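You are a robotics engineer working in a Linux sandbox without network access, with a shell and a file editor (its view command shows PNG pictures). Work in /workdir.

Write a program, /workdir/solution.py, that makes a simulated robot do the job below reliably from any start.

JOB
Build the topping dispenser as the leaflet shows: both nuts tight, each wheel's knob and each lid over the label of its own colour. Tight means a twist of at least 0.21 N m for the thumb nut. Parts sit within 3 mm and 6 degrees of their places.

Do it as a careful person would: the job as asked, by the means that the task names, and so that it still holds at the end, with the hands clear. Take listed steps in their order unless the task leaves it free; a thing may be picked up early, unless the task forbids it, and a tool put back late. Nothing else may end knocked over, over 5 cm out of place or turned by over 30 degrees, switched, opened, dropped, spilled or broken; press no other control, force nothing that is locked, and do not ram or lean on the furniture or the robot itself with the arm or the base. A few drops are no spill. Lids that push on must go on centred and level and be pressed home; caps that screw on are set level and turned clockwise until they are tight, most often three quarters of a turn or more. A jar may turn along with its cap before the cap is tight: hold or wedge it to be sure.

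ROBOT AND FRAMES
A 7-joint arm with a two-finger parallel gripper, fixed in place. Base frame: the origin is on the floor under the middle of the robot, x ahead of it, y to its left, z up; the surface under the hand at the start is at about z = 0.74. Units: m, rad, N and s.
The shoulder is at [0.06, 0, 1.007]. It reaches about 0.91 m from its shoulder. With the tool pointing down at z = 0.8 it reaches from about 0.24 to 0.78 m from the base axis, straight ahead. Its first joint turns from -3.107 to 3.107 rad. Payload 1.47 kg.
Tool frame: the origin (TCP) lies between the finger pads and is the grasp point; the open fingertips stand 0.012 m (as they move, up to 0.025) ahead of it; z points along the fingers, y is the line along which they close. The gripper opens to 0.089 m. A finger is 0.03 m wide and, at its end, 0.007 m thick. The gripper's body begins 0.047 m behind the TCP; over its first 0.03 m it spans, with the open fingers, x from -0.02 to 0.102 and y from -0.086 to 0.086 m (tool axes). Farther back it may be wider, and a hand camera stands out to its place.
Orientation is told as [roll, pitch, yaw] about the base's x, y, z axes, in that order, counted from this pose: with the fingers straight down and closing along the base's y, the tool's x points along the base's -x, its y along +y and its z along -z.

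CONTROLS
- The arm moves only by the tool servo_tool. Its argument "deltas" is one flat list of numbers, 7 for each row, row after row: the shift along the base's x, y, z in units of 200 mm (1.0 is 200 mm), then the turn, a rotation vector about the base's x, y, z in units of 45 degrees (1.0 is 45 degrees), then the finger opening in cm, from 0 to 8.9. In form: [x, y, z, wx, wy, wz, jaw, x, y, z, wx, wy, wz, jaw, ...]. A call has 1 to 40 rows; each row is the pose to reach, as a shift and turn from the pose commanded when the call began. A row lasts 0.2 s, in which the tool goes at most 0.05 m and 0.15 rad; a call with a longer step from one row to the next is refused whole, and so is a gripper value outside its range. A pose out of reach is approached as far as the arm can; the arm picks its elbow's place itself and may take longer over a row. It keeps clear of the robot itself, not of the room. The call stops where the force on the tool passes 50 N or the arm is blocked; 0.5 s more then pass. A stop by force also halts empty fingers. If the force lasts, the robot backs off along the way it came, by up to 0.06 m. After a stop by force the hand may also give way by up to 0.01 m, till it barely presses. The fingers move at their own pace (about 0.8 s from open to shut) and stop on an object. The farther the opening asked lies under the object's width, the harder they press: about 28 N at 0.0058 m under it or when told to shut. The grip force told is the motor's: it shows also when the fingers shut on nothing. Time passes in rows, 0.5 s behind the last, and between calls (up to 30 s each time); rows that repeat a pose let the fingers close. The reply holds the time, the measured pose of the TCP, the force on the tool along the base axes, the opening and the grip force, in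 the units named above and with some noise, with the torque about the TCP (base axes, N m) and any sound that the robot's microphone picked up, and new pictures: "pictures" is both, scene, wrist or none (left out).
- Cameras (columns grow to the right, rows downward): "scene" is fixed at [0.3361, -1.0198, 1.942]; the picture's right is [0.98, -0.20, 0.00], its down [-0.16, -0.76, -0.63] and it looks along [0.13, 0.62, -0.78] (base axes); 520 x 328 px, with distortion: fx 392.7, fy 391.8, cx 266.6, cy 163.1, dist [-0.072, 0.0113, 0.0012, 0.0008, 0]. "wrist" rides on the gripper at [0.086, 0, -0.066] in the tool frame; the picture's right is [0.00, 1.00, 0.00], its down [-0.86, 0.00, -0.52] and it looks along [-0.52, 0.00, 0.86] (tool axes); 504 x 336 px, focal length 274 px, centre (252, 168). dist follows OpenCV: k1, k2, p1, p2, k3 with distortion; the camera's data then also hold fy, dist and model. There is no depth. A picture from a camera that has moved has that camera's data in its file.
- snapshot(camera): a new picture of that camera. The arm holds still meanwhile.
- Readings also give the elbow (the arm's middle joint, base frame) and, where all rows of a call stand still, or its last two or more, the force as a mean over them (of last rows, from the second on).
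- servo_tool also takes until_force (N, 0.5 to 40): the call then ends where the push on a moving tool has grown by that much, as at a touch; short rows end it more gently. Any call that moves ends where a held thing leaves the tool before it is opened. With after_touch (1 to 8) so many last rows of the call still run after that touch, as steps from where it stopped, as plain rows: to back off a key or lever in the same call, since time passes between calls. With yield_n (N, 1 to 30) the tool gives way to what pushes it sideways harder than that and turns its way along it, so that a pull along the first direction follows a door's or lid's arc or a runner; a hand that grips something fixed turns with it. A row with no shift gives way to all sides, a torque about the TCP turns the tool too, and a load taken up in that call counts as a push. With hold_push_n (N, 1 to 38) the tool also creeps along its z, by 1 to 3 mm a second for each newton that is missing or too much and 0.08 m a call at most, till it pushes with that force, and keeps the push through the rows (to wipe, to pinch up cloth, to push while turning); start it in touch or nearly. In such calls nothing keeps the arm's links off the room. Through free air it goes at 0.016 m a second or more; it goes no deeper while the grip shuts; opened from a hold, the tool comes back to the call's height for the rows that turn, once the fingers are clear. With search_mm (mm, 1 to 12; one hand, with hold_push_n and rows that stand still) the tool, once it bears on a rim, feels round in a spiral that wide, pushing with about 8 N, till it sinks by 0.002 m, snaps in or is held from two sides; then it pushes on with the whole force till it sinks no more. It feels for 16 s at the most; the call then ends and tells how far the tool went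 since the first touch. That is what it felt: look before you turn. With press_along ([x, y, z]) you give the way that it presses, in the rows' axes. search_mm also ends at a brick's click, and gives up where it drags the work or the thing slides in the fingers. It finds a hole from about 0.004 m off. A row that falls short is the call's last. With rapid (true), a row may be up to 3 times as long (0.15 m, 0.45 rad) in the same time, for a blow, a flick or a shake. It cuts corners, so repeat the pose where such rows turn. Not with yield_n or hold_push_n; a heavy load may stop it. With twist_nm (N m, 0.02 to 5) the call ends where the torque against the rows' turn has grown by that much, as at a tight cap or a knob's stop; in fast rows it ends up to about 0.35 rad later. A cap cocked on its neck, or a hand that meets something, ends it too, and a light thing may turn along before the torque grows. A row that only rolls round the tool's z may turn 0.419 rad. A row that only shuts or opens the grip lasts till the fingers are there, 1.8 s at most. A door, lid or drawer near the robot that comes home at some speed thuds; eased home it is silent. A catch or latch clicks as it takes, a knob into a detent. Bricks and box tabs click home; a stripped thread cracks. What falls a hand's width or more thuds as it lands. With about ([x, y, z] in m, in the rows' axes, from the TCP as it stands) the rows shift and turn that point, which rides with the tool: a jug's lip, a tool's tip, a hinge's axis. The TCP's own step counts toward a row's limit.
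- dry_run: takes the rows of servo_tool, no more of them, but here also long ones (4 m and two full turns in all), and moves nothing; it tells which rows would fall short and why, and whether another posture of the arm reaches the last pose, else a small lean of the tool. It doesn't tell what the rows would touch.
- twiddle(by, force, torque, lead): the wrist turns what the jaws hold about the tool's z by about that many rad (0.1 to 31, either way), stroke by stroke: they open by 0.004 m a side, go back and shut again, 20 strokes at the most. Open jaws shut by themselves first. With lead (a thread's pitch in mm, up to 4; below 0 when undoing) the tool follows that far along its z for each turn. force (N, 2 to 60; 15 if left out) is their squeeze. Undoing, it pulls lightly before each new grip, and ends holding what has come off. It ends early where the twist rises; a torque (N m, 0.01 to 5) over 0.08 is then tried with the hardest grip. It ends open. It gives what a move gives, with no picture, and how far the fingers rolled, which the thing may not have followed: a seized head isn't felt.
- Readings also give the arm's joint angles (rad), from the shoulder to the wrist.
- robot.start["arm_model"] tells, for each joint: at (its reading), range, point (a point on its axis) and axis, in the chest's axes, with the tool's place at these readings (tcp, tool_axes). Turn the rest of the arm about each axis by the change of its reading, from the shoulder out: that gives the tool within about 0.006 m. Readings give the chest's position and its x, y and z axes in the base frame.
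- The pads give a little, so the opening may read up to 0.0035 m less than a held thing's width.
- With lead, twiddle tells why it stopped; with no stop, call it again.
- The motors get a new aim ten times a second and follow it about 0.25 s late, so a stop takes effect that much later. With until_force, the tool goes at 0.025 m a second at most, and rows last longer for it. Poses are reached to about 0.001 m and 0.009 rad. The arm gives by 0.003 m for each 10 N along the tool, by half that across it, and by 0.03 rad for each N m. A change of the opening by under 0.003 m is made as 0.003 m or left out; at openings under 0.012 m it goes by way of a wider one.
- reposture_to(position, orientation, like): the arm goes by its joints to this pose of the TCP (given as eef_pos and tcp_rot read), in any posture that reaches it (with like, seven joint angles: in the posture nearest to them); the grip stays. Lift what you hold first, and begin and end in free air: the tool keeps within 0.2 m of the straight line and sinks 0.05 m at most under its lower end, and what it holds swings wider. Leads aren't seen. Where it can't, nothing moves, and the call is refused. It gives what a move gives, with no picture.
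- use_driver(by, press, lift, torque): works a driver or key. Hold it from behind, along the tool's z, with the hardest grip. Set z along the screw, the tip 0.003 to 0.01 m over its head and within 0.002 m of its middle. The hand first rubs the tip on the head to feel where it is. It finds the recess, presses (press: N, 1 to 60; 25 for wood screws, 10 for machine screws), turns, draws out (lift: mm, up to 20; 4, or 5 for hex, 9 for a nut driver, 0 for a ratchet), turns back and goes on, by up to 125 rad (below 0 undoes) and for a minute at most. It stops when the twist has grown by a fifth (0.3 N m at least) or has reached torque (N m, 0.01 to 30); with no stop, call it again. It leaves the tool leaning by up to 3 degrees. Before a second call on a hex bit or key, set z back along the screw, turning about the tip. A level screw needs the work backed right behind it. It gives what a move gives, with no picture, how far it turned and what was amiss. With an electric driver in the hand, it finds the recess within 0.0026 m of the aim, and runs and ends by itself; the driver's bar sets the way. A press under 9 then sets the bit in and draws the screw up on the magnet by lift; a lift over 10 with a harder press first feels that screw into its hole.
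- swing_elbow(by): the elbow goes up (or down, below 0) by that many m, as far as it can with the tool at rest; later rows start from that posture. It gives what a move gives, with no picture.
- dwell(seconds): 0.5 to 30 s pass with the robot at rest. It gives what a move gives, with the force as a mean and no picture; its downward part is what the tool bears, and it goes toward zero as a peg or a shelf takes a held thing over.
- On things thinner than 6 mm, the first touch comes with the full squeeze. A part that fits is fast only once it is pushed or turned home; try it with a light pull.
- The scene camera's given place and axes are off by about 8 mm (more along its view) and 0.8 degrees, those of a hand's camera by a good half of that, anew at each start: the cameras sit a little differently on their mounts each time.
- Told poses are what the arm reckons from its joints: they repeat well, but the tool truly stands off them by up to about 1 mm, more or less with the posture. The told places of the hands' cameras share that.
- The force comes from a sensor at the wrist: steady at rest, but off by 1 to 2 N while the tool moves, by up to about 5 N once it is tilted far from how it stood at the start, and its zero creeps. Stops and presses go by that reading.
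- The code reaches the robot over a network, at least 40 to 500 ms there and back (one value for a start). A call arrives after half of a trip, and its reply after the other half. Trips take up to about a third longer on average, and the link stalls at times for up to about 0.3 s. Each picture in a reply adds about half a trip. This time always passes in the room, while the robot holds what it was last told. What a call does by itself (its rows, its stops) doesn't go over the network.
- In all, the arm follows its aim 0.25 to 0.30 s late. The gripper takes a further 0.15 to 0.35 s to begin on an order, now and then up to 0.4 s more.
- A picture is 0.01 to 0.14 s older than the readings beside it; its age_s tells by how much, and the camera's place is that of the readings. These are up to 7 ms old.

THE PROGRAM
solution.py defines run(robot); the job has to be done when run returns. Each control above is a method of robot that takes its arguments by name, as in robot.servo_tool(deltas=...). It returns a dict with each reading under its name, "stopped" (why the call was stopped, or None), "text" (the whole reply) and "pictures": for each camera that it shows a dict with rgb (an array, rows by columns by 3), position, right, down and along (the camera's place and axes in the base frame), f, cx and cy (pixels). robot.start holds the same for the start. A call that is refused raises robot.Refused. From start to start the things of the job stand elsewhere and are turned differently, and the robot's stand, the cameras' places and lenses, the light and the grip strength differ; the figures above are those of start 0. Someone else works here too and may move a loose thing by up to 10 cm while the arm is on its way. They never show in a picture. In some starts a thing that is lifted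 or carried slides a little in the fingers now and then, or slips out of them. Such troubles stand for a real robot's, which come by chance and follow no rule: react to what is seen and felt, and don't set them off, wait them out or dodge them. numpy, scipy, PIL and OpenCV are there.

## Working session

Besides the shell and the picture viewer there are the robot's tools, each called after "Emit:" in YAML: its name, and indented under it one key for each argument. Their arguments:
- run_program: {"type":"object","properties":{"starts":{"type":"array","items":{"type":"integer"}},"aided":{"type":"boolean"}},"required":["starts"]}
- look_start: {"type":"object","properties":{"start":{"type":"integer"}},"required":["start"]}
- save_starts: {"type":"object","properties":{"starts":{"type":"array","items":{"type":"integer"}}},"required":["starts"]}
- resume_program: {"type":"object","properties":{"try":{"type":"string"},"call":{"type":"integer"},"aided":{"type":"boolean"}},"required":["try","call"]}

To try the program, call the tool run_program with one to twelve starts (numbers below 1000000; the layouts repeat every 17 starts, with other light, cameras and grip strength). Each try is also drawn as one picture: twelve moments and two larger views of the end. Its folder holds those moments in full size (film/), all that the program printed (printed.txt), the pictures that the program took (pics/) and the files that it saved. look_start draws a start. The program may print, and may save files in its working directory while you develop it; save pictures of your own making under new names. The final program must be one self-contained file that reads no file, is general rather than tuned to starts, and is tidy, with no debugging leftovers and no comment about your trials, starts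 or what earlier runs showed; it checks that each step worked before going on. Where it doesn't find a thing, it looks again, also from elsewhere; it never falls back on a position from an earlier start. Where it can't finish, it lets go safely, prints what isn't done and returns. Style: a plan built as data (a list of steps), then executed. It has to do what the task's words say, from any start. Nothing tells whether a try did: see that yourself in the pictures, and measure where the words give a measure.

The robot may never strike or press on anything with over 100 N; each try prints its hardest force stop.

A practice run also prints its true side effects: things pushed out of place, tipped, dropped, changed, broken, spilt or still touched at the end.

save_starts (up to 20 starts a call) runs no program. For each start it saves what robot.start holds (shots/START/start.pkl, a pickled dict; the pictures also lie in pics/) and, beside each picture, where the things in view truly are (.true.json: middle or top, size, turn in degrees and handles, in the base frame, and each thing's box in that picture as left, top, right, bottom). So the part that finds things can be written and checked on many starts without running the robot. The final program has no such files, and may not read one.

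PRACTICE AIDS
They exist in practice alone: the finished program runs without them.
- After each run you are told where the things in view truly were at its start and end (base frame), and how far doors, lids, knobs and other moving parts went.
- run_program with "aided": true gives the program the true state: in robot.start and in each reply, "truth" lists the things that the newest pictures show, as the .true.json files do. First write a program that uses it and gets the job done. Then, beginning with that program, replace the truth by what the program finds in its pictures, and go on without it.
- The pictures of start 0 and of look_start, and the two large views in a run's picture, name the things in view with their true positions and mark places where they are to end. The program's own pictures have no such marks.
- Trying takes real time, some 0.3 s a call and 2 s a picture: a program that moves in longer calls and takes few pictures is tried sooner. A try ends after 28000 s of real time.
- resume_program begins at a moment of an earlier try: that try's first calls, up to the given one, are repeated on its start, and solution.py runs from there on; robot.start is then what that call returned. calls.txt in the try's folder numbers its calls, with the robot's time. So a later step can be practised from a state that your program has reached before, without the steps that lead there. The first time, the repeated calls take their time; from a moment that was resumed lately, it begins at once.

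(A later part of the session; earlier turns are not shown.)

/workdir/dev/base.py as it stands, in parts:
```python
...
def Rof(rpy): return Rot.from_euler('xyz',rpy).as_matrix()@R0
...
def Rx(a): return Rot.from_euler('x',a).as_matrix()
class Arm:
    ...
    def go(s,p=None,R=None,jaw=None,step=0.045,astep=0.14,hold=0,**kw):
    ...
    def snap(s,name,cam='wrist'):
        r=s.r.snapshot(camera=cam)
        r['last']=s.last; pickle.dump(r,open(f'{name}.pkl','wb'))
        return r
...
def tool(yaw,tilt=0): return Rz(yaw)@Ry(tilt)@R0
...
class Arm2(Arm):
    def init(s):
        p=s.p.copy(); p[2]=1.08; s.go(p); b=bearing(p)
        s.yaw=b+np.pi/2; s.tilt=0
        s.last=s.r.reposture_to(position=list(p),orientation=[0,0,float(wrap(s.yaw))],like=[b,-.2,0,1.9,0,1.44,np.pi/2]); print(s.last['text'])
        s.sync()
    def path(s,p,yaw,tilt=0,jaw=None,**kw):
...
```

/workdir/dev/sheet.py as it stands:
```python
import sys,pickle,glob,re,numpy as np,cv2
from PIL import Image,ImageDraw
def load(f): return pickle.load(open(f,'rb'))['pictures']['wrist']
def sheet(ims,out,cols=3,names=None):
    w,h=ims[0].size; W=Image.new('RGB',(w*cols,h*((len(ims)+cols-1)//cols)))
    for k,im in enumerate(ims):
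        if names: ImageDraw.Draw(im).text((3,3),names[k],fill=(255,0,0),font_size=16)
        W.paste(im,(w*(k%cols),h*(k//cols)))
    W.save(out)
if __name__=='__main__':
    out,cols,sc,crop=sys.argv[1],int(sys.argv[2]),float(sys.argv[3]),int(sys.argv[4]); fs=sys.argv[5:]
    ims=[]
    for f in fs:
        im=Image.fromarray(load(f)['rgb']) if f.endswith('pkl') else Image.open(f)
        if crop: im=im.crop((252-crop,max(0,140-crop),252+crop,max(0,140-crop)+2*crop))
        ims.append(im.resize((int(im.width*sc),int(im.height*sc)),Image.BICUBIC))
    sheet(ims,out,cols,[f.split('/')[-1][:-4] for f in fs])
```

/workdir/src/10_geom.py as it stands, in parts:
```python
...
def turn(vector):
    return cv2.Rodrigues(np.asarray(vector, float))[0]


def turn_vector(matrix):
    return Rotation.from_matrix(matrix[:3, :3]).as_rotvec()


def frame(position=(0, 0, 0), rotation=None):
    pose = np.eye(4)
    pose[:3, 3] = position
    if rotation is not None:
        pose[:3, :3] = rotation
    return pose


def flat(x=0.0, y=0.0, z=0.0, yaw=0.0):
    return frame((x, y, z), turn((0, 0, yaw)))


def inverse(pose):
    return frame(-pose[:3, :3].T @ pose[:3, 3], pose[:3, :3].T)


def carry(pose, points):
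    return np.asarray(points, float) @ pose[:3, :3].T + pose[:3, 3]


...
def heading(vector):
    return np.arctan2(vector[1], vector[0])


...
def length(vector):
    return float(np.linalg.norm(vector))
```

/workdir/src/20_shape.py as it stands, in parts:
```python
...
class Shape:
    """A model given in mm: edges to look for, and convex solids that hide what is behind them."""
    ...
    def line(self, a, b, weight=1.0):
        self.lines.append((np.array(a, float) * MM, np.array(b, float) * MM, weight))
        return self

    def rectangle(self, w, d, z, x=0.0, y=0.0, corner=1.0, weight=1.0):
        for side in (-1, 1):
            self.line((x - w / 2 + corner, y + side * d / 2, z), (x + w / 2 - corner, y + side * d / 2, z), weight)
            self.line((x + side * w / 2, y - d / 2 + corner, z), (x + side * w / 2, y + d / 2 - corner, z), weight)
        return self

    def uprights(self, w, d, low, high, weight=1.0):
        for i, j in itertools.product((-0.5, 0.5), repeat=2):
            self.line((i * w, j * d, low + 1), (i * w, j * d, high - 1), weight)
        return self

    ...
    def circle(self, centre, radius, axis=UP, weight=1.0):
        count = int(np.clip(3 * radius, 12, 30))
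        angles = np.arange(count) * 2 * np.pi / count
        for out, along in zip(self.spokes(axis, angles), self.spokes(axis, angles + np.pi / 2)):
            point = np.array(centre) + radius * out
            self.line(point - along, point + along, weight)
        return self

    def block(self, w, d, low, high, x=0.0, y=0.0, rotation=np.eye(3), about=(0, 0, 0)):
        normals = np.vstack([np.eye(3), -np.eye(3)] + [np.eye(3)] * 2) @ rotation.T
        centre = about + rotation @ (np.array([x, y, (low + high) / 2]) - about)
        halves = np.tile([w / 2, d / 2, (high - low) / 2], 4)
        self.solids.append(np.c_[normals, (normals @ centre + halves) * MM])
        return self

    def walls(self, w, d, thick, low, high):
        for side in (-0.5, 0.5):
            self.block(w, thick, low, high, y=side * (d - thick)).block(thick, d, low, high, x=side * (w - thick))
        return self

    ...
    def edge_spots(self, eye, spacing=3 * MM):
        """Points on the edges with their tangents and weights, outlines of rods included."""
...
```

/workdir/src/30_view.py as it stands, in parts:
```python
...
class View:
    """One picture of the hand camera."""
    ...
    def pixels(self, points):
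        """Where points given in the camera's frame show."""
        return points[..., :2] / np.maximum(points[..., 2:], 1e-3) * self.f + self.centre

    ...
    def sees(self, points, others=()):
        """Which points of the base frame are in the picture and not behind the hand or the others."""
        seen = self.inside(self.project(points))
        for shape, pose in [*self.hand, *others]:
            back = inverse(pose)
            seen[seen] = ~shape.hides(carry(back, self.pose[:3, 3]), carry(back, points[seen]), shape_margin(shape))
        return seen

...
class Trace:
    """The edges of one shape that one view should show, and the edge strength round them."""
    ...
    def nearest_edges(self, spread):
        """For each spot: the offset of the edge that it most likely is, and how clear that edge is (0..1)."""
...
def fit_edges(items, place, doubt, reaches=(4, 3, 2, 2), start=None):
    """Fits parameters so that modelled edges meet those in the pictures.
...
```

```bash
cd /workdir; cat > dev/dims.py <<'E'
import sys,glob,pickle,numpy as np
sys.path.insert(0,'/workdir/dev')
for f in ['10_geom','20_shape','30_view']: exec(open(f'/workdir/src/{f}.py').read())
from types import SimpleNamespace as NS
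from PIL import Image
from sheet import sheet
np.set_printoptions(precision=3,suppress=True,linewidth=200)
def finger_shape(opening):
    s=Shape(); w=opening*1000; tip=12-42.04+np.sqrt(55**2-(35.47-(88.9-w)/2)**2)
    for side in(-1,1):
        s.block(32,8,tip-25,tip,y=side*(w/2+4)).block(32,14,tip-50,tip-20,y=side*(w/2+7)).block(34,44,-70,tip-46,y=side*(w/2+14))
    s.margin=2.5*MM
    return s
class Eye:
    a=np.arctan2(.517,.856)
    mount=frame((.0866,0,-.0652),np.array([[0,1,0],[-np.cos(a),0,-np.sin(a)],[-np.sin(a),0,np.cos(a)]]).T)
    error=np.eye(4)
eye=Eye()
def V(f):
    v=View(pickle.load(open(f,'rb'))['pictures']['wrist'],eye,.0887); v.name=f.split('/')[-1][:-4]; return v
def draw(v,items,sc=3,crop=True,others=()):
    im=cv2.resize(v.rgb,None,fx=sc,fy=sc,interpolation=cv2.INTER_CUBIC); pts=[]
    for shape,pose in items:
        t=Trace(v,shape,inverse(v.pose)@pose,others,2)
        if not len(t.pixels): continue
        off,cl=t.nearest_edges(1.2)
        for p,o,c in zip(t.pixels,off,cl):
            q=((p+.5)*sc-.5); cv2.circle(im,tuple((q*16).astype(int)),20,(0,255,0) if abs(o)<.8 and c>.3 else (255,0,0),-1,cv2.LINE_AA,4)
        pts.append(t.pixels)
    im=Image.fromarray(im)
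    if crop and pts:
        P=np.vstack(pts); c=(P.min(0)+P.max(0))/2*sc; h=max(np.ptp(P,axis=0))*sc*.58
        im=im.crop((c[0]-h,c[1]-h,c[0]+h,c[1]+h)).resize((480,480),Image.BICUBIC)
    return im
def fit_dims(build,D,views,pose0,calib=False,fixed=(),reaches=(4,3,2,2,1.5),tilt=False):
    keys=[k for k in D if k not in fixed]; d0=np.array([D[k] for k in keys],float)
    doubt=np.r_[.004,.004,.03,[2.]*len(keys),([.005]*3+[.01]*3+[.002]) if calib else []]
    x=np.zeros(len(doubt)); base=eye.error.copy()
    def un(x):
        d=dict(D); d.update(zip(keys,d0+x[3:3+len(keys)]))
        e=base@frame(x[-7:-4],turn(x[-4:-1])) if calib else base
        return build(NS(**d)),pose0@flat(x[0],x[1],0,x[2]),e,d,(1+x[-1] if calib else 1)
    def spots(s,e,like):
        L=np.array([(a,b) for a,b,w in s.lines]); out=[]
        for (a,b,_),(a0,b0,_) in zip(s.lines,like.lines):
            n=int(np.clip(round(length(b0-a0)/.003),1,40)); out.append(a+(np.arange(n)[:,None]+.5)/n*(b-a))
        return np.vstack(out)
    f0=views[0].f
    for it,reach in enumerate((6,4)+tuple(reaches)):
        s,pose,e,d,fs=un(x); eye.error=e
        for v in views: v.f=f0*fs
        tr=[Trace(v,s,inverse(v.pose)@pose,(),reach) for v in views]
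        J=[]
        for k,st in enumerate(np.diag(doubt*1e-4)):
            s2,p2,e2,_,fs2=un(x+st); col=[]
            if it<2 and 3<=k<3+len(keys): J.append(np.zeros(sum(len(t.pixels) for t in tr))); continue
            for v,t in zip(views,tr):
                T=inverse(v.told@e2)@p2; P=s2.edge_spots(inverse(T)[:3,3])[0]
                if len(P)!=len(t.kept): col.append(np.zeros(len(t.pixels))); print('count change',k); continue
                v.f=f0*fs2; col.append(((v.pixels(carry(T,P[t.kept]))-t.pixels)*t.normals).sum(1)*1e4); v.f=f0*fs
            J.append(np.concatenate(col))
        J=np.array(J).T; off,cl=np.hstack([t.nearest_edges(.6*reach) for t in tr]); w=np.concatenate([t.weights for t in tr]); st=np.zeros(len(x))
        for wd in np.linspace(reach,max(reach/4,.6),5):
            W=w*cl/(1+((off-J@st)/wd)**2)**2; N=J.T@(J*W[:,None])+np.eye(len(x)); st=np.linalg.solve(N,J.T@(W*off)-x/doubt)
        x=x+st*doubt
    s,pose,e,d,fs=un(x); eye.error=e; sd=np.sqrt(np.diag(np.linalg.inv(N)))*doubt
    r=off-J@st; print('share',np.average(cl*np.exp(-.5*(r/.8)**2),weights=w).round(2),'med',np.median(abs(r[cl>.5])).round(2),'pose',pose[:3,3]*1000,round(heading(pose[:,0])/DEG,2))
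    print(' '.join(f'{k}={d[k]:.1f}({sd[3+i]:.1f})' for i,k in enumerate(keys)))
    if calib: print('cal',e[:3,3]*1000,turn_vector(e)/DEG,fs,sd[-7:]*1000)
    return s,pose
def stand(d):
    s=Shape().rectangle(d.w,d.d,d.h,corner=9).block(336,124,0,d.h)
    s.rectangle(d.w,d.d,0,corner=9,weight=.2)
    for k in(-1,0,1): s.rectangle(d.lw,d.ld,d.h+.2,x=k*d.pitch,y=d.ly)
    s.rectangle(d.pw,d.pd,d.h,y=d.py,weight=.5).rectangle(d.pw,d.pd,d.ph,y=d.py,weight=.5)
    s.walls
    for k in(-1,1):
        s.rod((k*d.px,d.sy,d.h+3),(k*d.px,d.sy,d.top),d.pr).circle((k*d.px,d.sy,d.top),d.pr).rod((k*d.px,d.sy,d.top),(k*d.px,d.sy,d.tip),d.sr).circle((k*d.px,d.sy,d.tip),d.tr)
    return s
if __name__=='__main__':
    views=[V(f) for f in sorted(glob.glob('/workdir/runs/005_start0/stand*.pkl'))]
    D=dict(w=336,d=124,h=8,lw=68,ld=24.1,pitch=80,ly=-44,pw=244,pd=60.1,py=9,ph=11,px=148,sy=9,top=98,pr=10.1,sr=4.1,tip=122,tr=3.5)
    s,pose=fit_dims(stand,D,views,flat(.502,-.001,.74,-80*DEG),calib=True,fixed=('w',))
    np.save('/workdir/dev/err0.npy',eye.error)
    sheet([draw(v,[(s,pose)],2,False) for v in views[0:12:3]],'/workdir/v/a.png',2)
    for v in views:
        it=[(v,s,())]; x,sh,c=fit_edges(it,lambda x:[inverse(v.pose)@pose@flat(x[0],x[1],0,x[2])],[.003,.003,.02]); print(v.name,x*[1000,1000,1/DEG],round(sh,2))
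E
time python3 dev/dims.py
```

```text
share 0.88 med 0.2 pose [502.152  -0.691 740.   ] -79.57
d=123.6(0.1) h=14.0(0.1) lw=68.1(0.1) ld=24.2(0.1) pitch=80.0(0.1) ly=-44.0(0.1) pw=242.9(0.2) pd=58.5(0.1) py=8.2(0.1) ph=14.2(0.2) px=148.0(0.1) sy=8.1(0.1) top=99.6(0.2) pr=9.8(0.0) sr=4.0(0.1) tip=122.0(0.2) tr=2.9(0.1)
cal [-0.335 -1.462 -6.482] [-0.119  0.457 -0.019] 0.9987115994094796 [0.088 0.147 0.302 0.44  0.308 0.254 1.138]
stand0 [0.222 0.031 0.001] 0.9
stand1 [ 0.333  0.138 -0.003] 0.9
stand2 [-0.129 -0.029 -0.021] 0.92
stand3 [ 0.1    0.078 -0.049] 0.91
stand4 [0.04  0.021 0.016] 0.88
stand5 [-0.146 -0.131  0.031] 0.9
standA0 [ 0.144 -0.007 -0.011] 0.85
standA1 [0.062 0.014 0.155] 0.86
standA2 [0.174 0.089 0.025] 0.9
standB0 [-0.243 -0.124 -0.011] 0.86
standB1 [-0.258  0.072  0.044] 0.84
standB2 [-0.064 -0.111  0.055] 0.87
real	0m3.968s
user	0m4.754s
sys	0m0.128s
```

View /workdir/v/a.png

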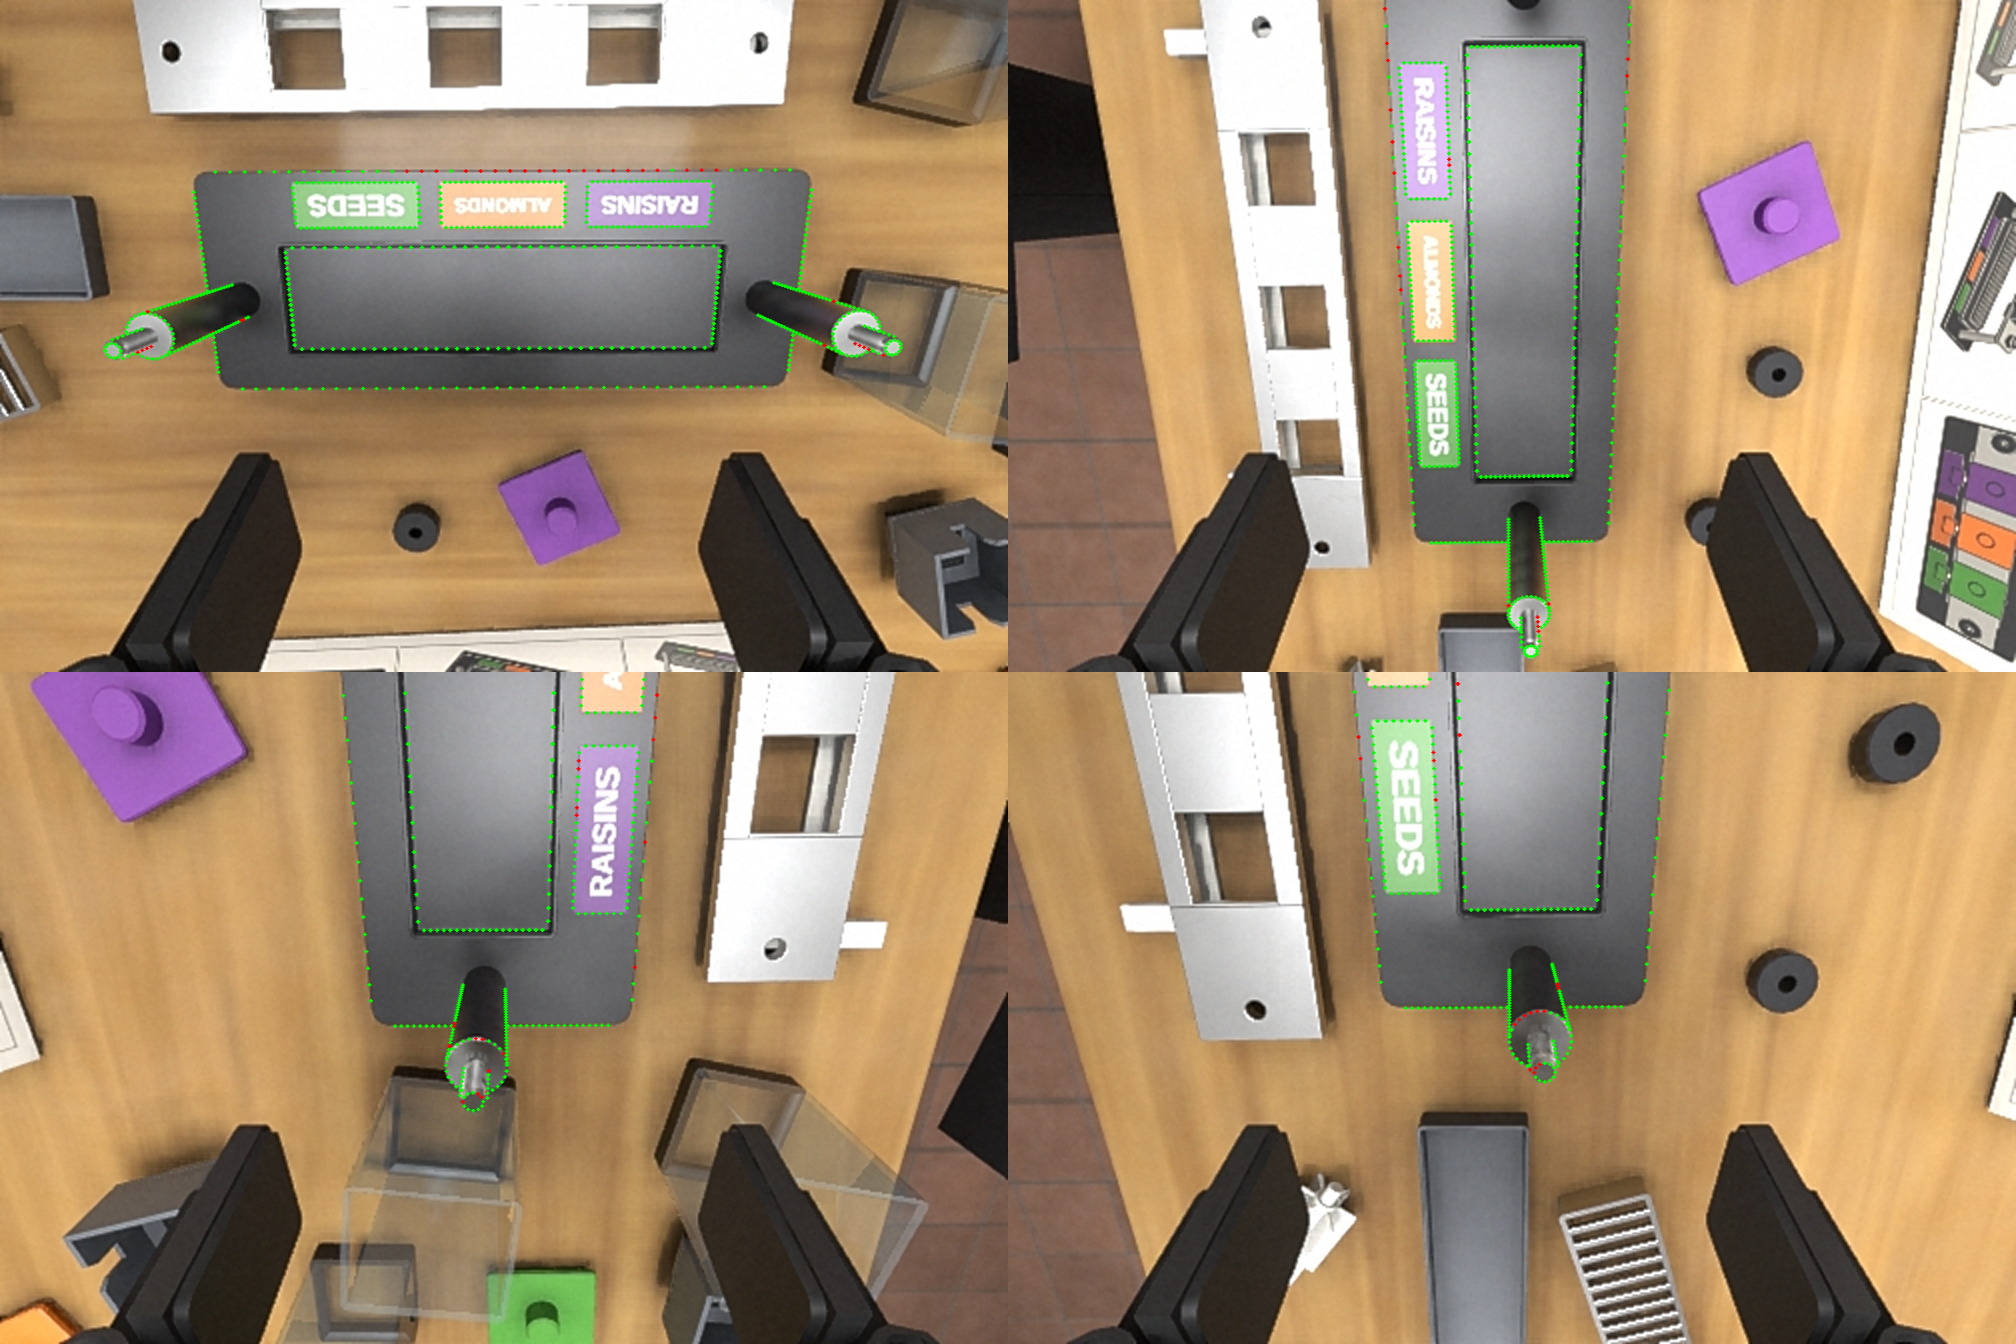

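```bash
cd /workdir; cat > dev/dims2.py <<'E'
exec(open('/workdir/dev/dims.py').read().split("if __name__")[0])
eye.error=np.load('/workdir/dev/err0.npy')
def Vs(*pats): return [V(f) for p in pats for f in sorted(glob.glob(f'/workdir/runs/00[56]_start0/{p}.pkl'))]
def chute(d):
    s=Shape().walls(d.w,d.d,3,d.z0,d.h).block(d.w,d.d,d.z0,d.fl).block(d.sw,d.sw,0,d.z0)
    for k in(-1,1):
        s.line((k*d.w/2,-27,d.h),(k*d.w/2,27,d.h)).line((k*d.iw/2,-24,d.h),(k*d.iw/2,24,d.h))
        for j in(-1,1):
            s.line((j*9,k*d.d/2,d.h),(j*25,k*d.d/2,d.h)).line((j*9,k*d.id/2,d.h),(j*21,k*d.id/2,d.h))
            s.line((j*d.slot/2,k*d.d/2,d.sz+1),(j*d.slot/2,k*d.d/2,d.sz+10))
        s.line((-3.5,k*d.d/2,d.sz),(3.5,k*d.d/2,d.sz))
    s.rectangle(d.w,d.d,d.z0).uprights(d.w,d.d,d.z0,d.h).rectangle(d.hole,d.hole,d.fl+.05).rectangle(d.iw,d.id,d.fl+.05).uprights(d.sw,d.sw,2,d.z0).rectangle(d.bw,d.bw,0,corner=3)
    return s
def hopper(d):
    s=Shape().walls(d.cw,d.cd,2.5,0,d.ch)
    s.rectangle(d.w,d.d,d.h,corner=4).rectangle(d.iw,d.id,d.h,corner=2).rectangle(d.cw,d.cd,0,corner=4).rectangle(d.cw,d.cd,d.ch,corner=4).rectangle(d.lw,d.ld,d.lz,corner=2)
    return s
def lid(d):
    s=Shape().block(d.w,d.d,d.z0,d.z1).rod((0,0,d.z1),(0,0,d.kz),d.r).rectangle(d.w,d.d,d.z1,corner=3).rectangle(d.w,d.d,d.z0,corner=3).circle((0,0,d.kz),d.r).circle((0,0,d.z1+.1),d.r)
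    return s
def nut(d):
    return Shape().rod((0,0,d.z0),(0,0,d.h),d.r).circle((0,0,d.h),d.r).circle((0,0,d.z0),d.r).circle((0,0,d.h),d.hr).rod((0,0,0),(0,0,d.z0),d.br)
def wheel(d):
    s=Shape(); Y=np.array([0,1.,0]); z=d.z
    s.rod((0,d.k0,z),(0,d.k1,z),d.kr).circle((0,d.k0,z),d.kr,Y).circle((0,d.k1,z),d.kr,Y).circle((0,-43,z),d.kf,Y)
    s.rod((0,d.k1,z),(0,d.p0,z),d.ar).rod((0,d.p1,z),(0,d.e,z),d.ar).circle((0,d.e,z),d.ar,Y).rod((0,d.p0,z),(0,d.p1,z),6.5,0)
    for k in range(6):
        a=k*np.pi/3; c,n=np.cos(a),np.sin(a); s.line((c*d.pr,d.p0+1,z+n*d.pr),(c*d.pr,d.p1-1,z+n*d.pr))
        for y in(d.p0,d.p1): s.line((c*8,y,z+n*8),(c*18,y,z+n*18))
        if k<3: s.block(36,d.p1-d.p0,z-.5,z+.5,y=(d.p0+d.p1)/2,rotation=turn((0,a,0)),about=np.array([0,0,z]))
    return s
def bridge(d):
    s=Shape().block(d.w,d.d,d.z0,d.h).rectangle(d.w,d.d,d.h).rectangle(d.w,d.d,d.z0)
    for k in(-1,0,1): s.rectangle(d.ww,d.wd,d.h,x=k*d.pitch)
    for k in(-1,1): s.circle((k*d.hx,0,d.h),d.hr)
    return s
def tray(d):
    return Shape().walls(d.w,d.d,2,0,d.h).rectangle(d.w,d.d,d.h,corner=4).rectangle(d.iw,d.id,d.h,corner=3).rectangle(d.w,d.d,0,corner=4).rectangle(d.fw,d.fd,d.fl,corner=3)
def grate(d):
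    s=Shape().block(d.w,d.d,0,d.h).rectangle(d.w,d.d,d.h,corner=3).rectangle(d.w,d.d,0,corner=3)
    return s
jobs=dict(
 chute=(chute,dict(w=52,d=58,h=60,iw=46,id=52,z0=20,fl=23,sw=34,bw=32,hole=29,slot=9.2,sz=42),['chuteB*'],(.308,.403,-67)),
 hopper=(hopper,dict(w=59,d=65,h=98,iw=55,id=61,cw=59,cd=65,ch=10,lw=47,ld=53,lz=10),['hop?'],(.521,.353,9)),
 hopperB=(hopper,dict(w=59,d=65,h=98,iw=55,id=61,cw=59,cd=65,ch=10,lw=47,ld=53,lz=10),['hopB?'],(.344,.203,-2)),
 lid=(lid,dict(w=59,d=65,z0=7,z1=11,kz=25,r=10),['lid?','chuteB[36]','hop[124]'],(.415,.345,-79)),
 nut=(nut,dict(h=16,z0=6,r=15,hr=4,br=9),['nut*','trayB2','standB[012]','lidB*'],(.668,-.027,0)),
 wheel=(wheel,dict(z=17,k0=-41,k1=-27,kr=13,kf=11,ar=4,p0=-13,p1=34,e=43,pr=19),['wheel[0-7]'],(.44,-.467,-76)),
 bridge=(bridge,dict(w=326,d=58,z0=12,h=20,ww=36,wd=36,pitch=80,hx=148,hr=4.8),['bridge*','stand[1345]'],(.387,-.041,-79)),
 tray=(tray,dict(w=242,d=58,h=16,iw=237,id=53,fw=237,fd=53,fl=2),['trayB*','stand4','standB[01]'],(.544,-.352,-80)),
 grate=(grate,dict(w=235,d=51,h=18),['trayB*','standB[01]'],(.654,-.372,-63)))
ims=[]
for k in sys.argv[1:]:
    b,D,p,c=jobs[k]; print('==',k); vs=Vs(*p); s,pose=fit_dims(b,D,vs,flat(c[0],c[1],.74,c[2]*DEG),reaches=(3,3,2,2,1.5,1.5))
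    ims+=[draw(v,[(s,pose)],4) for v in (vs[:4] if k!='chute' else [vs[i] for i in(0,2,4,3)])]
sheet(ims,'/workdir/v/a.png',4)
E
python3 dev/dims2.py chute hopper hopperB lid nut wheel bridge tray grate | grep -v count;  python3 dev/dims2.py chute hopper nut wheel >/dev/null
```

```text
== chute
share 0.83 med 0.25 pose [307.889 402.735 740.   ] -66.64
w=51.6(0.1) d=57.6(0.1) h=59.7(0.1) iw=46.1(0.1) id=51.9(0.1) z0=22.0(0.1) fl=25.4(0.2) sw=34.4(0.5) bw=32.0(2.0) hole=29.9(0.2) slot=8.9(0.5) sz=41.6(0.4)
== hopper
share 0.71 med 0.24 pose [520.559 353.467 740.   ] 9.32
w=58.9(0.1) d=64.9(0.1) h=98.1(0.1) iw=52.3(0.1) id=60.2(0.2) cw=58.5(0.2) cd=64.5(0.2) ch=12.0(0.2) lw=46.5(0.2) ld=52.5(0.2) lz=11.3(0.2)
== hopperB
share 0.76 med 0.27 pose [343.454 202.93  740.   ] -1.49
w=58.8(0.1) d=65.1(0.2) h=97.8(0.1) iw=52.6(0.2) id=59.6(0.3) cw=59.0(0.2) cd=64.5(0.2) ch=13.0(0.2) lw=46.5(0.2) ld=52.4(0.2) lz=10.9(0.2)
== lid
share 0.72 med 0.35 pose [415.079 345.086 740.   ] -78.4
w=57.2(0.1) d=63.0(0.2) z0=6.5(0.2) z1=11.0(0.1) kz=23.5(0.2) r=9.9(0.1)
== nut
share 0.75 med 0.41 pose [667.71  -26.898 740.   ] 0.0
h=15.6(0.1) z0=4.8(0.2) r=14.5(0.1) hr=4.1(0.1) br=9.0(2.0)
== wheel
share 0.65 med 0.38 pose [ 440.411 -466.29   740.   ] -76.27
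z=17.4(0.1) k0=-41.0(0.1) k1=-26.7(0.1) kr=13.2(0.1) kf=11.4(0.1) ar=4.0(0.1) p0=-14.6(0.1) p1=32.7(0.1) e=42.9(0.1) pr=19.2(0.0)
== bridge
share 0.86 med 0.25 pose [386.502 -40.902 740.   ] -78.92
w=325.6(0.2) d=57.8(0.1) z0=12.1(0.1) h=19.6(0.1) ww=36.6(0.1) wd=37.0(0.1) pitch=79.9(0.1) hx=147.7(0.1) hr=4.6(0.1)
== tray
share 0.76 med 0.26 pose [ 544.56  -352.168  740.   ] -80.09
w=242.8(0.4) d=57.8(0.1) h=16.0(0.1) iw=239.5(0.5) id=54.3(0.1) fw=236.8(0.5) fd=51.7(0.2) fl=4.2(0.1)
== grate
share 0.78 med 0.18 pose [ 654.057 -371.059  740.   ] -62.52
w=234.5(1.0) d=51.0(0.1) h=18.0(0.1)
```

View /workdir/v/a.png

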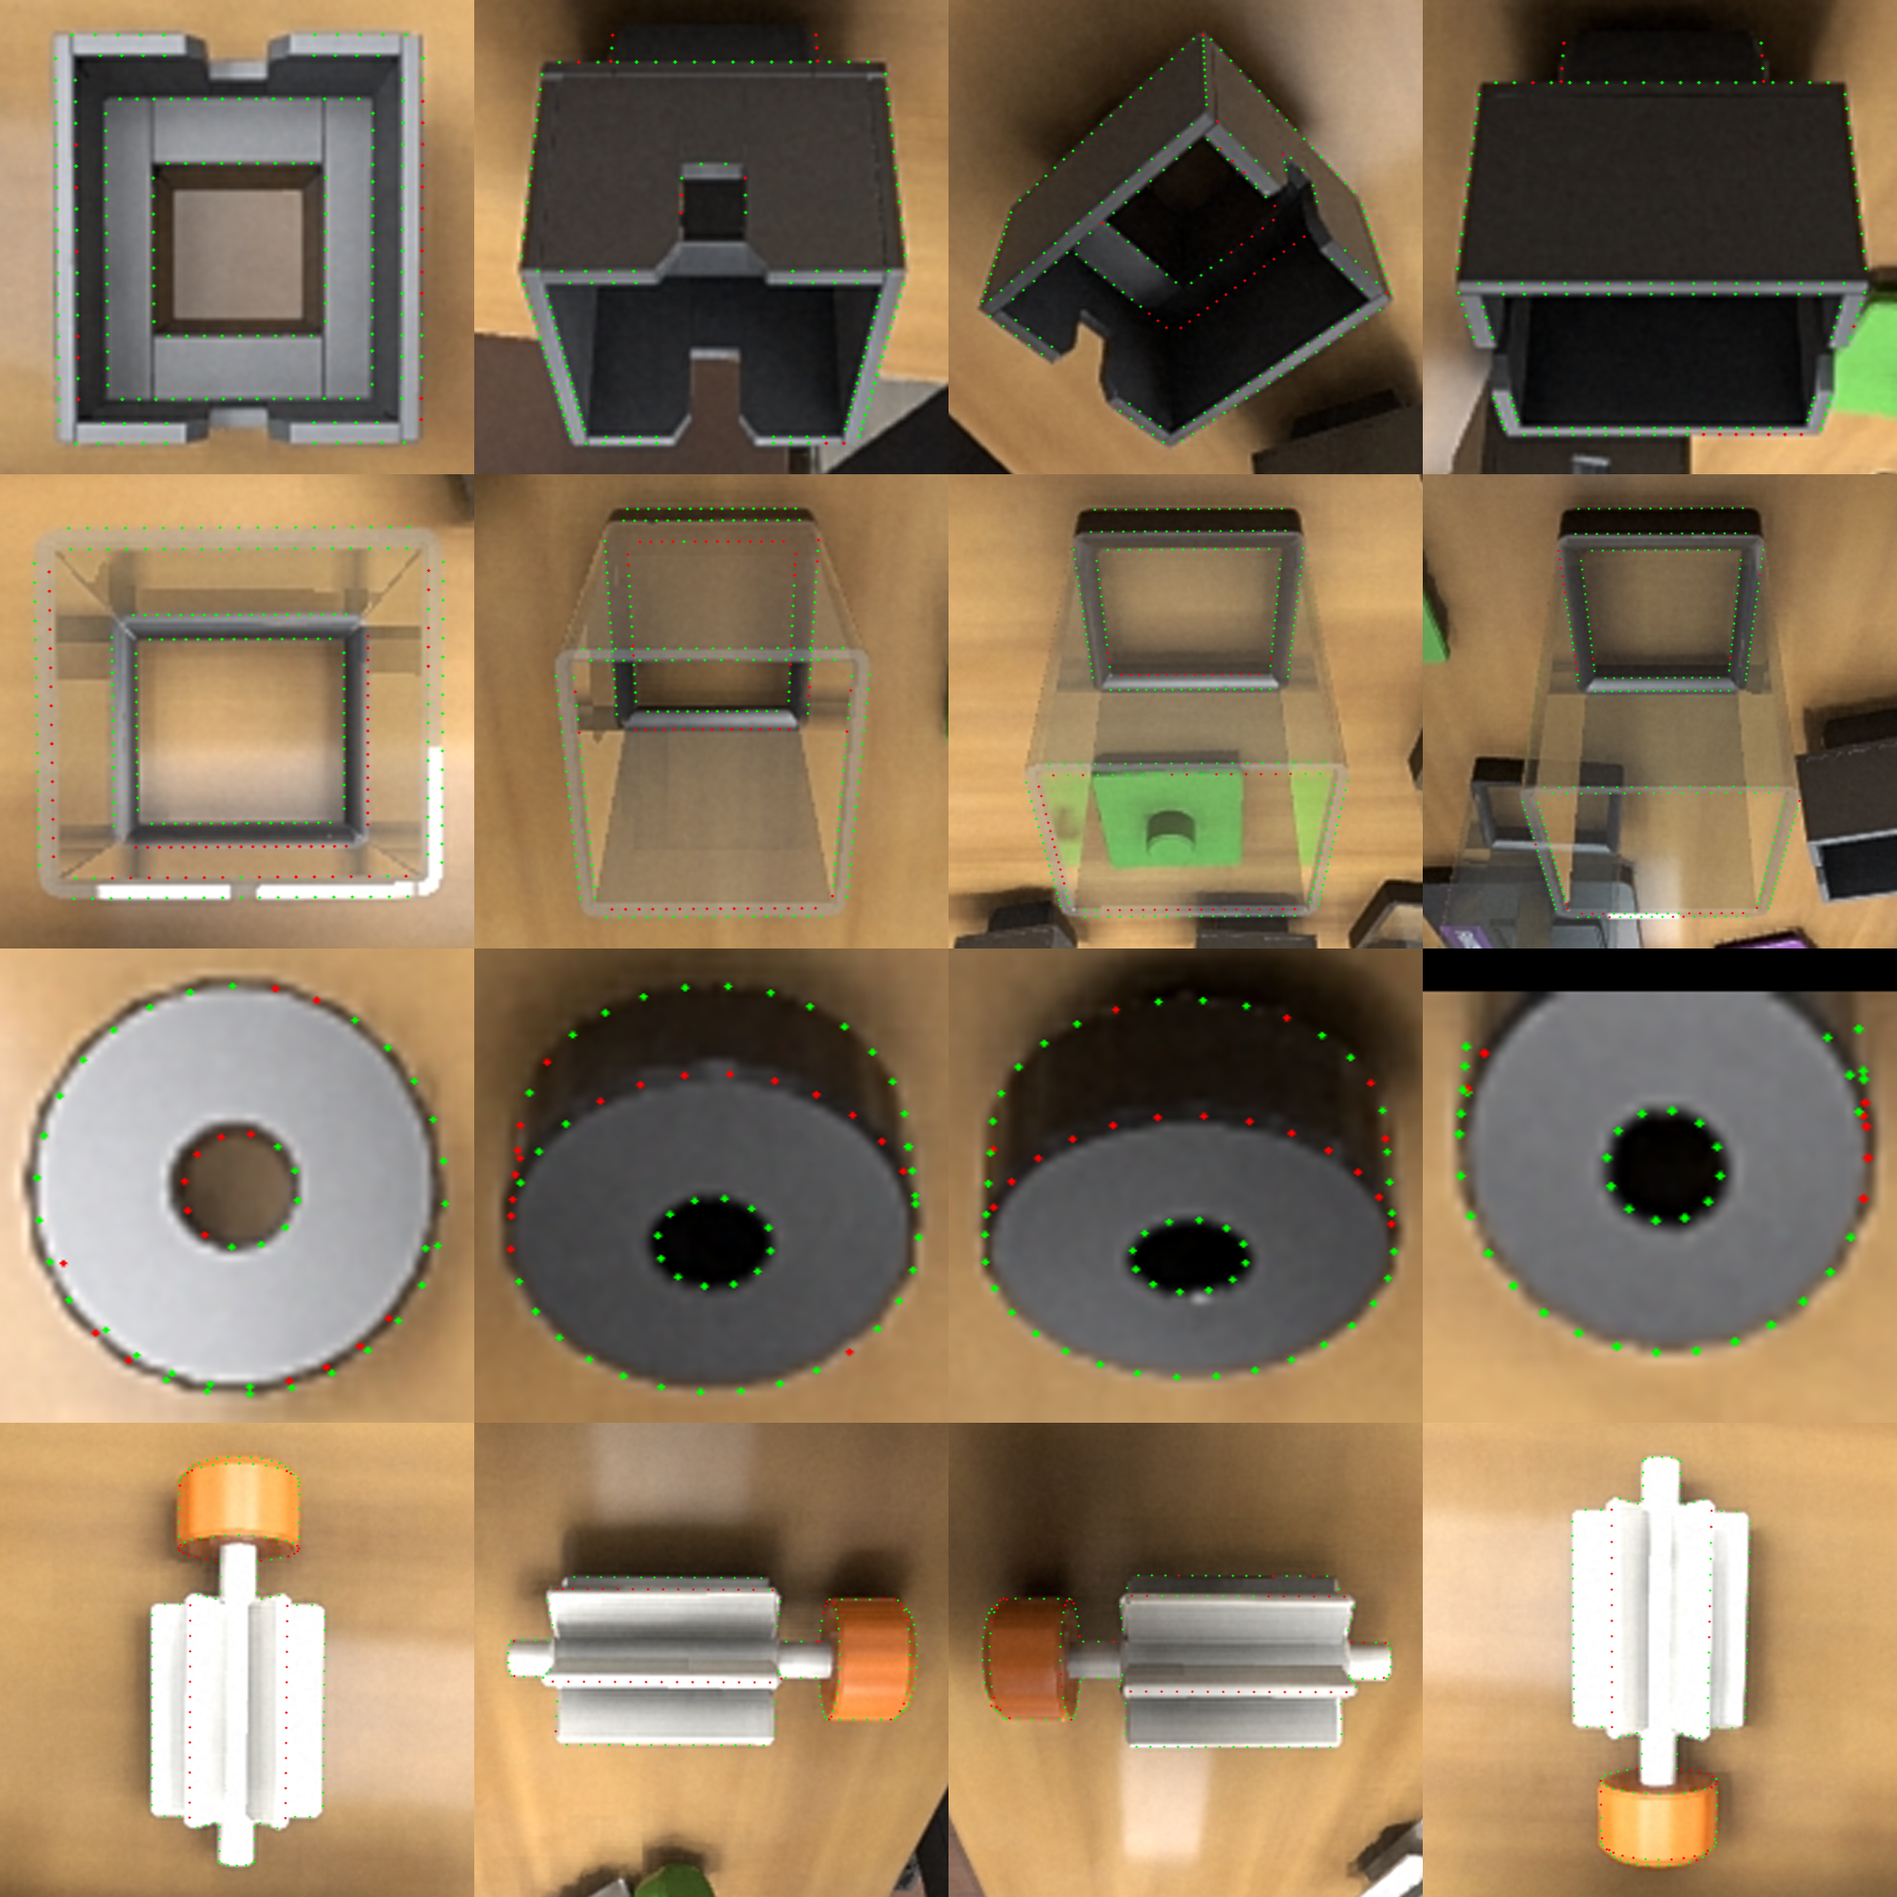

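```bash
cd /workdir
cat > dev/t3.py <<'E'
def run(robot):
    a=Arm2(robot); a.init()
    s=robot.start['pictures']['scene']
    a.path([.42,-.3,1.2],np.pi/2); 
    for k,(p,R) in enumerate([([.43,-.58,1.22],Rx(-.6)@tool(np.pi/2)),([.43,-.58,1.22],Rx(-.6)@tool(np.pi)),([.5,-.5,1.2],Rx(-.3)@tool(np.pi))]):
        a.go(p,R); a.snap(f'hand{k}','scene')
        a.go(jaw=3,hold=5); a.snap(f'handc{k}','scene'); a.go(jaw=8.9,hold=5)
    a.go([.45,-.3,1.0],tool(np.pi/2))
    for j in (8.9,6.5,4.5,3,1.8,0):
        a.go(jaw=j,hold=6); a.snap(f'jaw{j}'); print(j,a.last['opening'],a.last['gripper_force'])
E
cat dev/base.py dev/t3.py > solution.py
```

```text
(no output)
```

Emit:
run_program:
  starts: [0]
  aided: true

```text
start 0: the program ran to its end; ended at 48 s after 31 calls; force stops 0; side effects: none; picture: runs/007_start0/film.png
truly, at the start (base frame, m): dispenser stand middle [0.502, -0.001, 0.801], turned -80.0 degrees; crumb tray middle [0.544, -0.352, 0.748], turned -80.0 degrees; tray grate middle [0.654, -0.372, 0.749], turned -63.0 degrees; bridge plate middle [0.387, -0.041, 0.756], turned -79.0 degrees; chute middle [0.308, 0.403, 0.77], turned -67.0 degrees; purple paddle wheel middle [0.553, -0.56, 0.757], turned 179.0 degrees; purple hopper lid middle [0.639, 0.061, 0.752], turned -55.0 degrees; chute middle [0.616, 0.294, 0.77], turned 116.0 degrees; orange paddle wheel middle [0.44, -0.467, 0.757], turned -76.0 degrees; hopper middle [0.344, 0.203, 0.789], turned -2.0 degrees; orange hopper lid middle [0.718, 0.437, 0.752], turned -143.0 degrees; chute middle [0.326, 0.293, 0.77], turned 4.0 degrees; green paddle wheel middle [0.438, -0.32, 0.757], turned -27.0 degrees; hopper middle [0.489, 0.229, 0.789], turned -86.0 degrees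; green hopper lid middle [0.415, 0.345, 0.752], turned -79.0 degrees; thumb nut middle [0.668, -0.027, 0.748], turned 158.0 degrees
truly, at the end (base frame, m): dispenser stand middle [0.502, -0.001, 0.801], turned -80.0 degrees; crumb tray middle [0.544, -0.352, 0.748], turned -80.0 degrees; tray grate middle [0.654, -0.372, 0.749], turned -63.0 degrees; bridge plate middle [0.387, -0.041, 0.756], turned -79.0 degrees; chute middle [0.308, 0.403, 0.77], turned -67.0 degrees; purple paddle wheel middle [0.553, -0.56, 0.757], turned 179.0 degrees; hopper middle [0.521, 0.353, 0.789], turned 9.0 degrees; purple hopper lid middle [0.639, 0.061, 0.752], turned -55.0 degrees; chute middle [0.616, 0.294, 0.77], turned 116.0 degrees; orange paddle wheel middle [0.44, -0.467, 0.757], turned -76.0 degrees; hopper middle [0.344, 0.203, 0.789], turned -2.0 degrees; orange hopper lid middle [0.718, 0.437, 0.752], turned -143.0 degrees; chute middle [0.326, 0.293, 0.77], turned 4.0 degrees; green paddle wheel middle [0.438, -0.32, 0.757], turned -27.0 degrees; green hopper lid middle [0.415, 0.345, 0.752], turned -79.0 degrees; thumb nut middle [0.668, -0.027, 0.748], turned 158.0 degrees
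.07151915827245178 time_s: 37.4
eef_pos: [0.4029, -0.3523, 1.0127]
tcp_rot: [0.196, 0.003, 1.569]
contact_force: [0.3, 0.0, 0.2]
mean force: [0.29, 0.07, 0.17]
torque: [0.0, 0.04, 0.01]
opening: 0.0645
gripper_force: 0.0
joint angles: [-0.38, 0.176, -0.391, 1.691, -0.072, 1.426, 0.819]
elbow: [0.1449, -0.0551, 1.287]
joints allow a turn about the tool's z of: [2.269, -3.84]
chest position: [0.0002, -0.0, 1.0071]
chest axes: [[1.0, 0.0, 0.0], [0.0, 1.0, 0.0], [0.0, 0.0, 1.0]]
6.5 0.0645 0.0
short 0.07151915827245178 time_s: 40.2
eef_pos: [0.4029, -0.3523, 1.0127]
tcp_rot: [0.196, 0.003, 1.569]
contact_force: [0.4, 0.1, 0.2]
mean force: [0.29, 0.07, 0.17]
torque: [-0.02, 0.05, 0.01]
opening: 0.0445
gripper_force: 0.0
joint angles: [-0.38, 0.176, -0.391, 1.691, -0.072, 1.426, 0.819]
elbow: [0.1449, -0.0551, 1.287]
joints allow a turn about the tool's z of: [2.269, -3.84]
chest position: [0.0002, -0.0, 1.0071]
chest axes: [[1.0, 0.0, 0.0], [0.0, 1.0, 0.0], [0.0, 0.0, 1.0]]
4.5 0.0445 0.0
short 0.07151915827245178 time_s: 42.8
eef_pos: [0.4029, -0.3523, 1.0127]
tcp_rot: [0.196, 0.003, 1.569]
contact_force: [0.2, 0.2, 0.2]
mean force: [0.33, 0.08, 0.18]
torque: [-0.03, 0.02, 0.01]
opening: 0.0295
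gripper_force: 0.2
joint angles: [-0.38, 0.176, -0.391, 1.691, -0.072, 1.426, 0.819]
elbow: [0.1449, -0.0551, 1.287]
joints allow a turn about the tool's z of: [2.269, -3.84]
chest position: [0.0002, -0.0, 1.0071]
chest axes: [[1.0, 0.0, 0.0], [0.0, 1.0, 0.0], [0.0, 0.0, 1.0]]
3 0.0295 0.2
short 0.07151915827245178 time_s: 45.4
eef_pos: [0.4029, -0.3523, 1.0127]
tcp_rot: [0.196, 0.003, 1.569]
contact_force: [0.3, 0.2, 0.2]
mean force: [0.3, 0.08, 0.18]
torque: [-0.04, 0.04, 0.01]
opening: 0.0175
gripper_force: 0.0
joint angles: [-0.38, 0.176, -0.391, 1.691, -0.072, 1.426, 0.819]
elbow: [0.1449, -0.0551, 1.287]
joints allow a turn about the tool's z of: [2.269, -3.84]
chest position: [0.0002, -0.0, 1.0071]
chest axes: [[1.0, 0.0, 0.0], [0.0, 1.0, 0.0], [0.0, 0.0, 1.0]]
1.8 0.0175 0.0
short 0.07151915827245178 time_s: 48.0
eef_pos: [0.4029, -0.3523, 1.0127]
tcp_rot: [0.196, 0.003, 1.569]
contact_force: [0.4, 0.1, 0.1]
mean force: [0.3, 0.1, 0.19]
torque: [-0.02, 0.05, 0.01]
opening: 0.0
gripper_force: 22.6
joint angles: [-0.38, 0.176, -0.391, 1.691, -0.072, 1.426, 0.819]
elbow: [0.1449, -0.0551, 1.287]
joints allow a turn about the tool's z of: [2.269, -3.84]
chest position: [0.0002, -0.0, 1.0071]
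chest axes: [[1.0, 0.0, 0.0], [0.0, 1.0, 0.0], [0.0, 0.0, 1.0]]
0 0.0 22.6
```

```bash
cd /workdir; python3 - <<'E'
import json,glob
for i in range(17):
    for f in glob.glob(f'/workdir/shots/{i}/pics/*.true.json'):
        for t in json.load(open(f))['things']:
            if 'rest' in t['name'] or 'leaf' in t['name']: print(t)
E
ls runs/007_start0
```

```text
calls.txt
film
film.png
hand0.pkl
hand1.pkl
hand2.pkl
handc0.pkl
handc1.pkl
handc2.pkl
jaw0.pkl
jaw1.8.pkl
jaw3.pkl
jaw4.5.pkl
jaw6.5.pkl
jaw8.9.pkl
pics
printed.txt
solution.py
```

```bash
cd /workdir; grep -m3 "out of reach" runs/007_start0/printed.txt; python3 - <<'E'
exec(open('/workdir/dev/dims.py').read().split("if __name__")[0])
eye.error=np.load('/workdir/dev/err0.npy')
from base import Rof
def spheres(w):
    tip=12-42.04+np.sqrt(55**2-(35.47-(88.9-w)/2)**2); S=[]
    for side in(-1,1):
        for back,th,n in((3.5,7,4),(11,8,4),(19,9,4),(27,12,3),(36,15,3),(47,24,2),(60,38,1)):
            for x in np.linspace(-1,1,n)*(15-th/2) if n>1 else [0]: S.append((x,side*(w+th)/2,tip-back,th/2))
        S+=[(0,side*(w/4+22),-88,22),(0,side*22,-67,20)]
    S+=[(0,0,-100,40),(0,0,-135,42),(0,0,-180,46),(0,0,-225,48),(0,0,-270,50),(84,0,-68,21),(62,0,-102,16)]
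    return np.array(S)*MM
ims=[]
for n in('hand0','hand1','handc1','hand2'):
    r=pickle.load(open(f'/workdir/runs/007_start0/{n}.pkl','rb')); p=r['pictures']['scene']; L=r['last']
    T=frame(L['eef_pos'],Rof(L['tcp_rot'])); S=spheres(L['opening']*1000); P=(carry(T,S[:,:3])-p['position'])@np.c_[p['right'],p['down'],p['along']]
    K=np.array([[p['f'],0,p['cx']],[0,p['fy'],p['cy']],[0,0,1]]); uv=cv2.projectPoints(P,np.zeros(3),np.zeros(3),K,np.array(p['dist'],float))[0][:,0]
    im=cv2.resize(p['rgb'],None,fx=4,fy=4,interpolation=cv2.INTER_CUBIC)
    for q,z,rad in zip(uv,P[:,2],S[:,3]): cv2.circle(im,tuple((q*4).astype(int)),int(rad*p['f']/z*4),(255,0,0),1,cv2.LINE_AA)
    c=(uv.min(0)+uv.max(0))*2; ims.append(Image.fromarray(im).crop((c[0]-450,c[1]-450,c[0]+450,c[1]+450)))
sheet(ims,'/workdir/v/a.png',2)
ims=[]
for j in('8.9','6.5','4.5','3','1.8','0'):
    r=pickle.load(open(f'/workdir/runs/007_start0/jaw{j}.pkl','rb')); v=View(r['pictures']['wrist'],eye,r['last']['opening'])
    U,W=np.meshgrid(np.arange(504),np.arange(336)); D=np.stack([(U-v.centre[0])/v.f,(W-v.centre[1])/v.f,np.ones_like(U)],-1).reshape(-1,3)*.4
    m=v.sees(carry(v.pose,D)).reshape(336,504); im=v.rgb.copy(); im[m^ndimage.binary_erosion(m)]=(255,0,0); ims.append(Image.fromarray(im))
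sheet(ims,'/workdir/v/b.png',3)
E
```

```text
out of reach, approached as far as the arm can: row 2 (row 2: the arm is stretched; short by 0.036 m and 0.105 rad)
```

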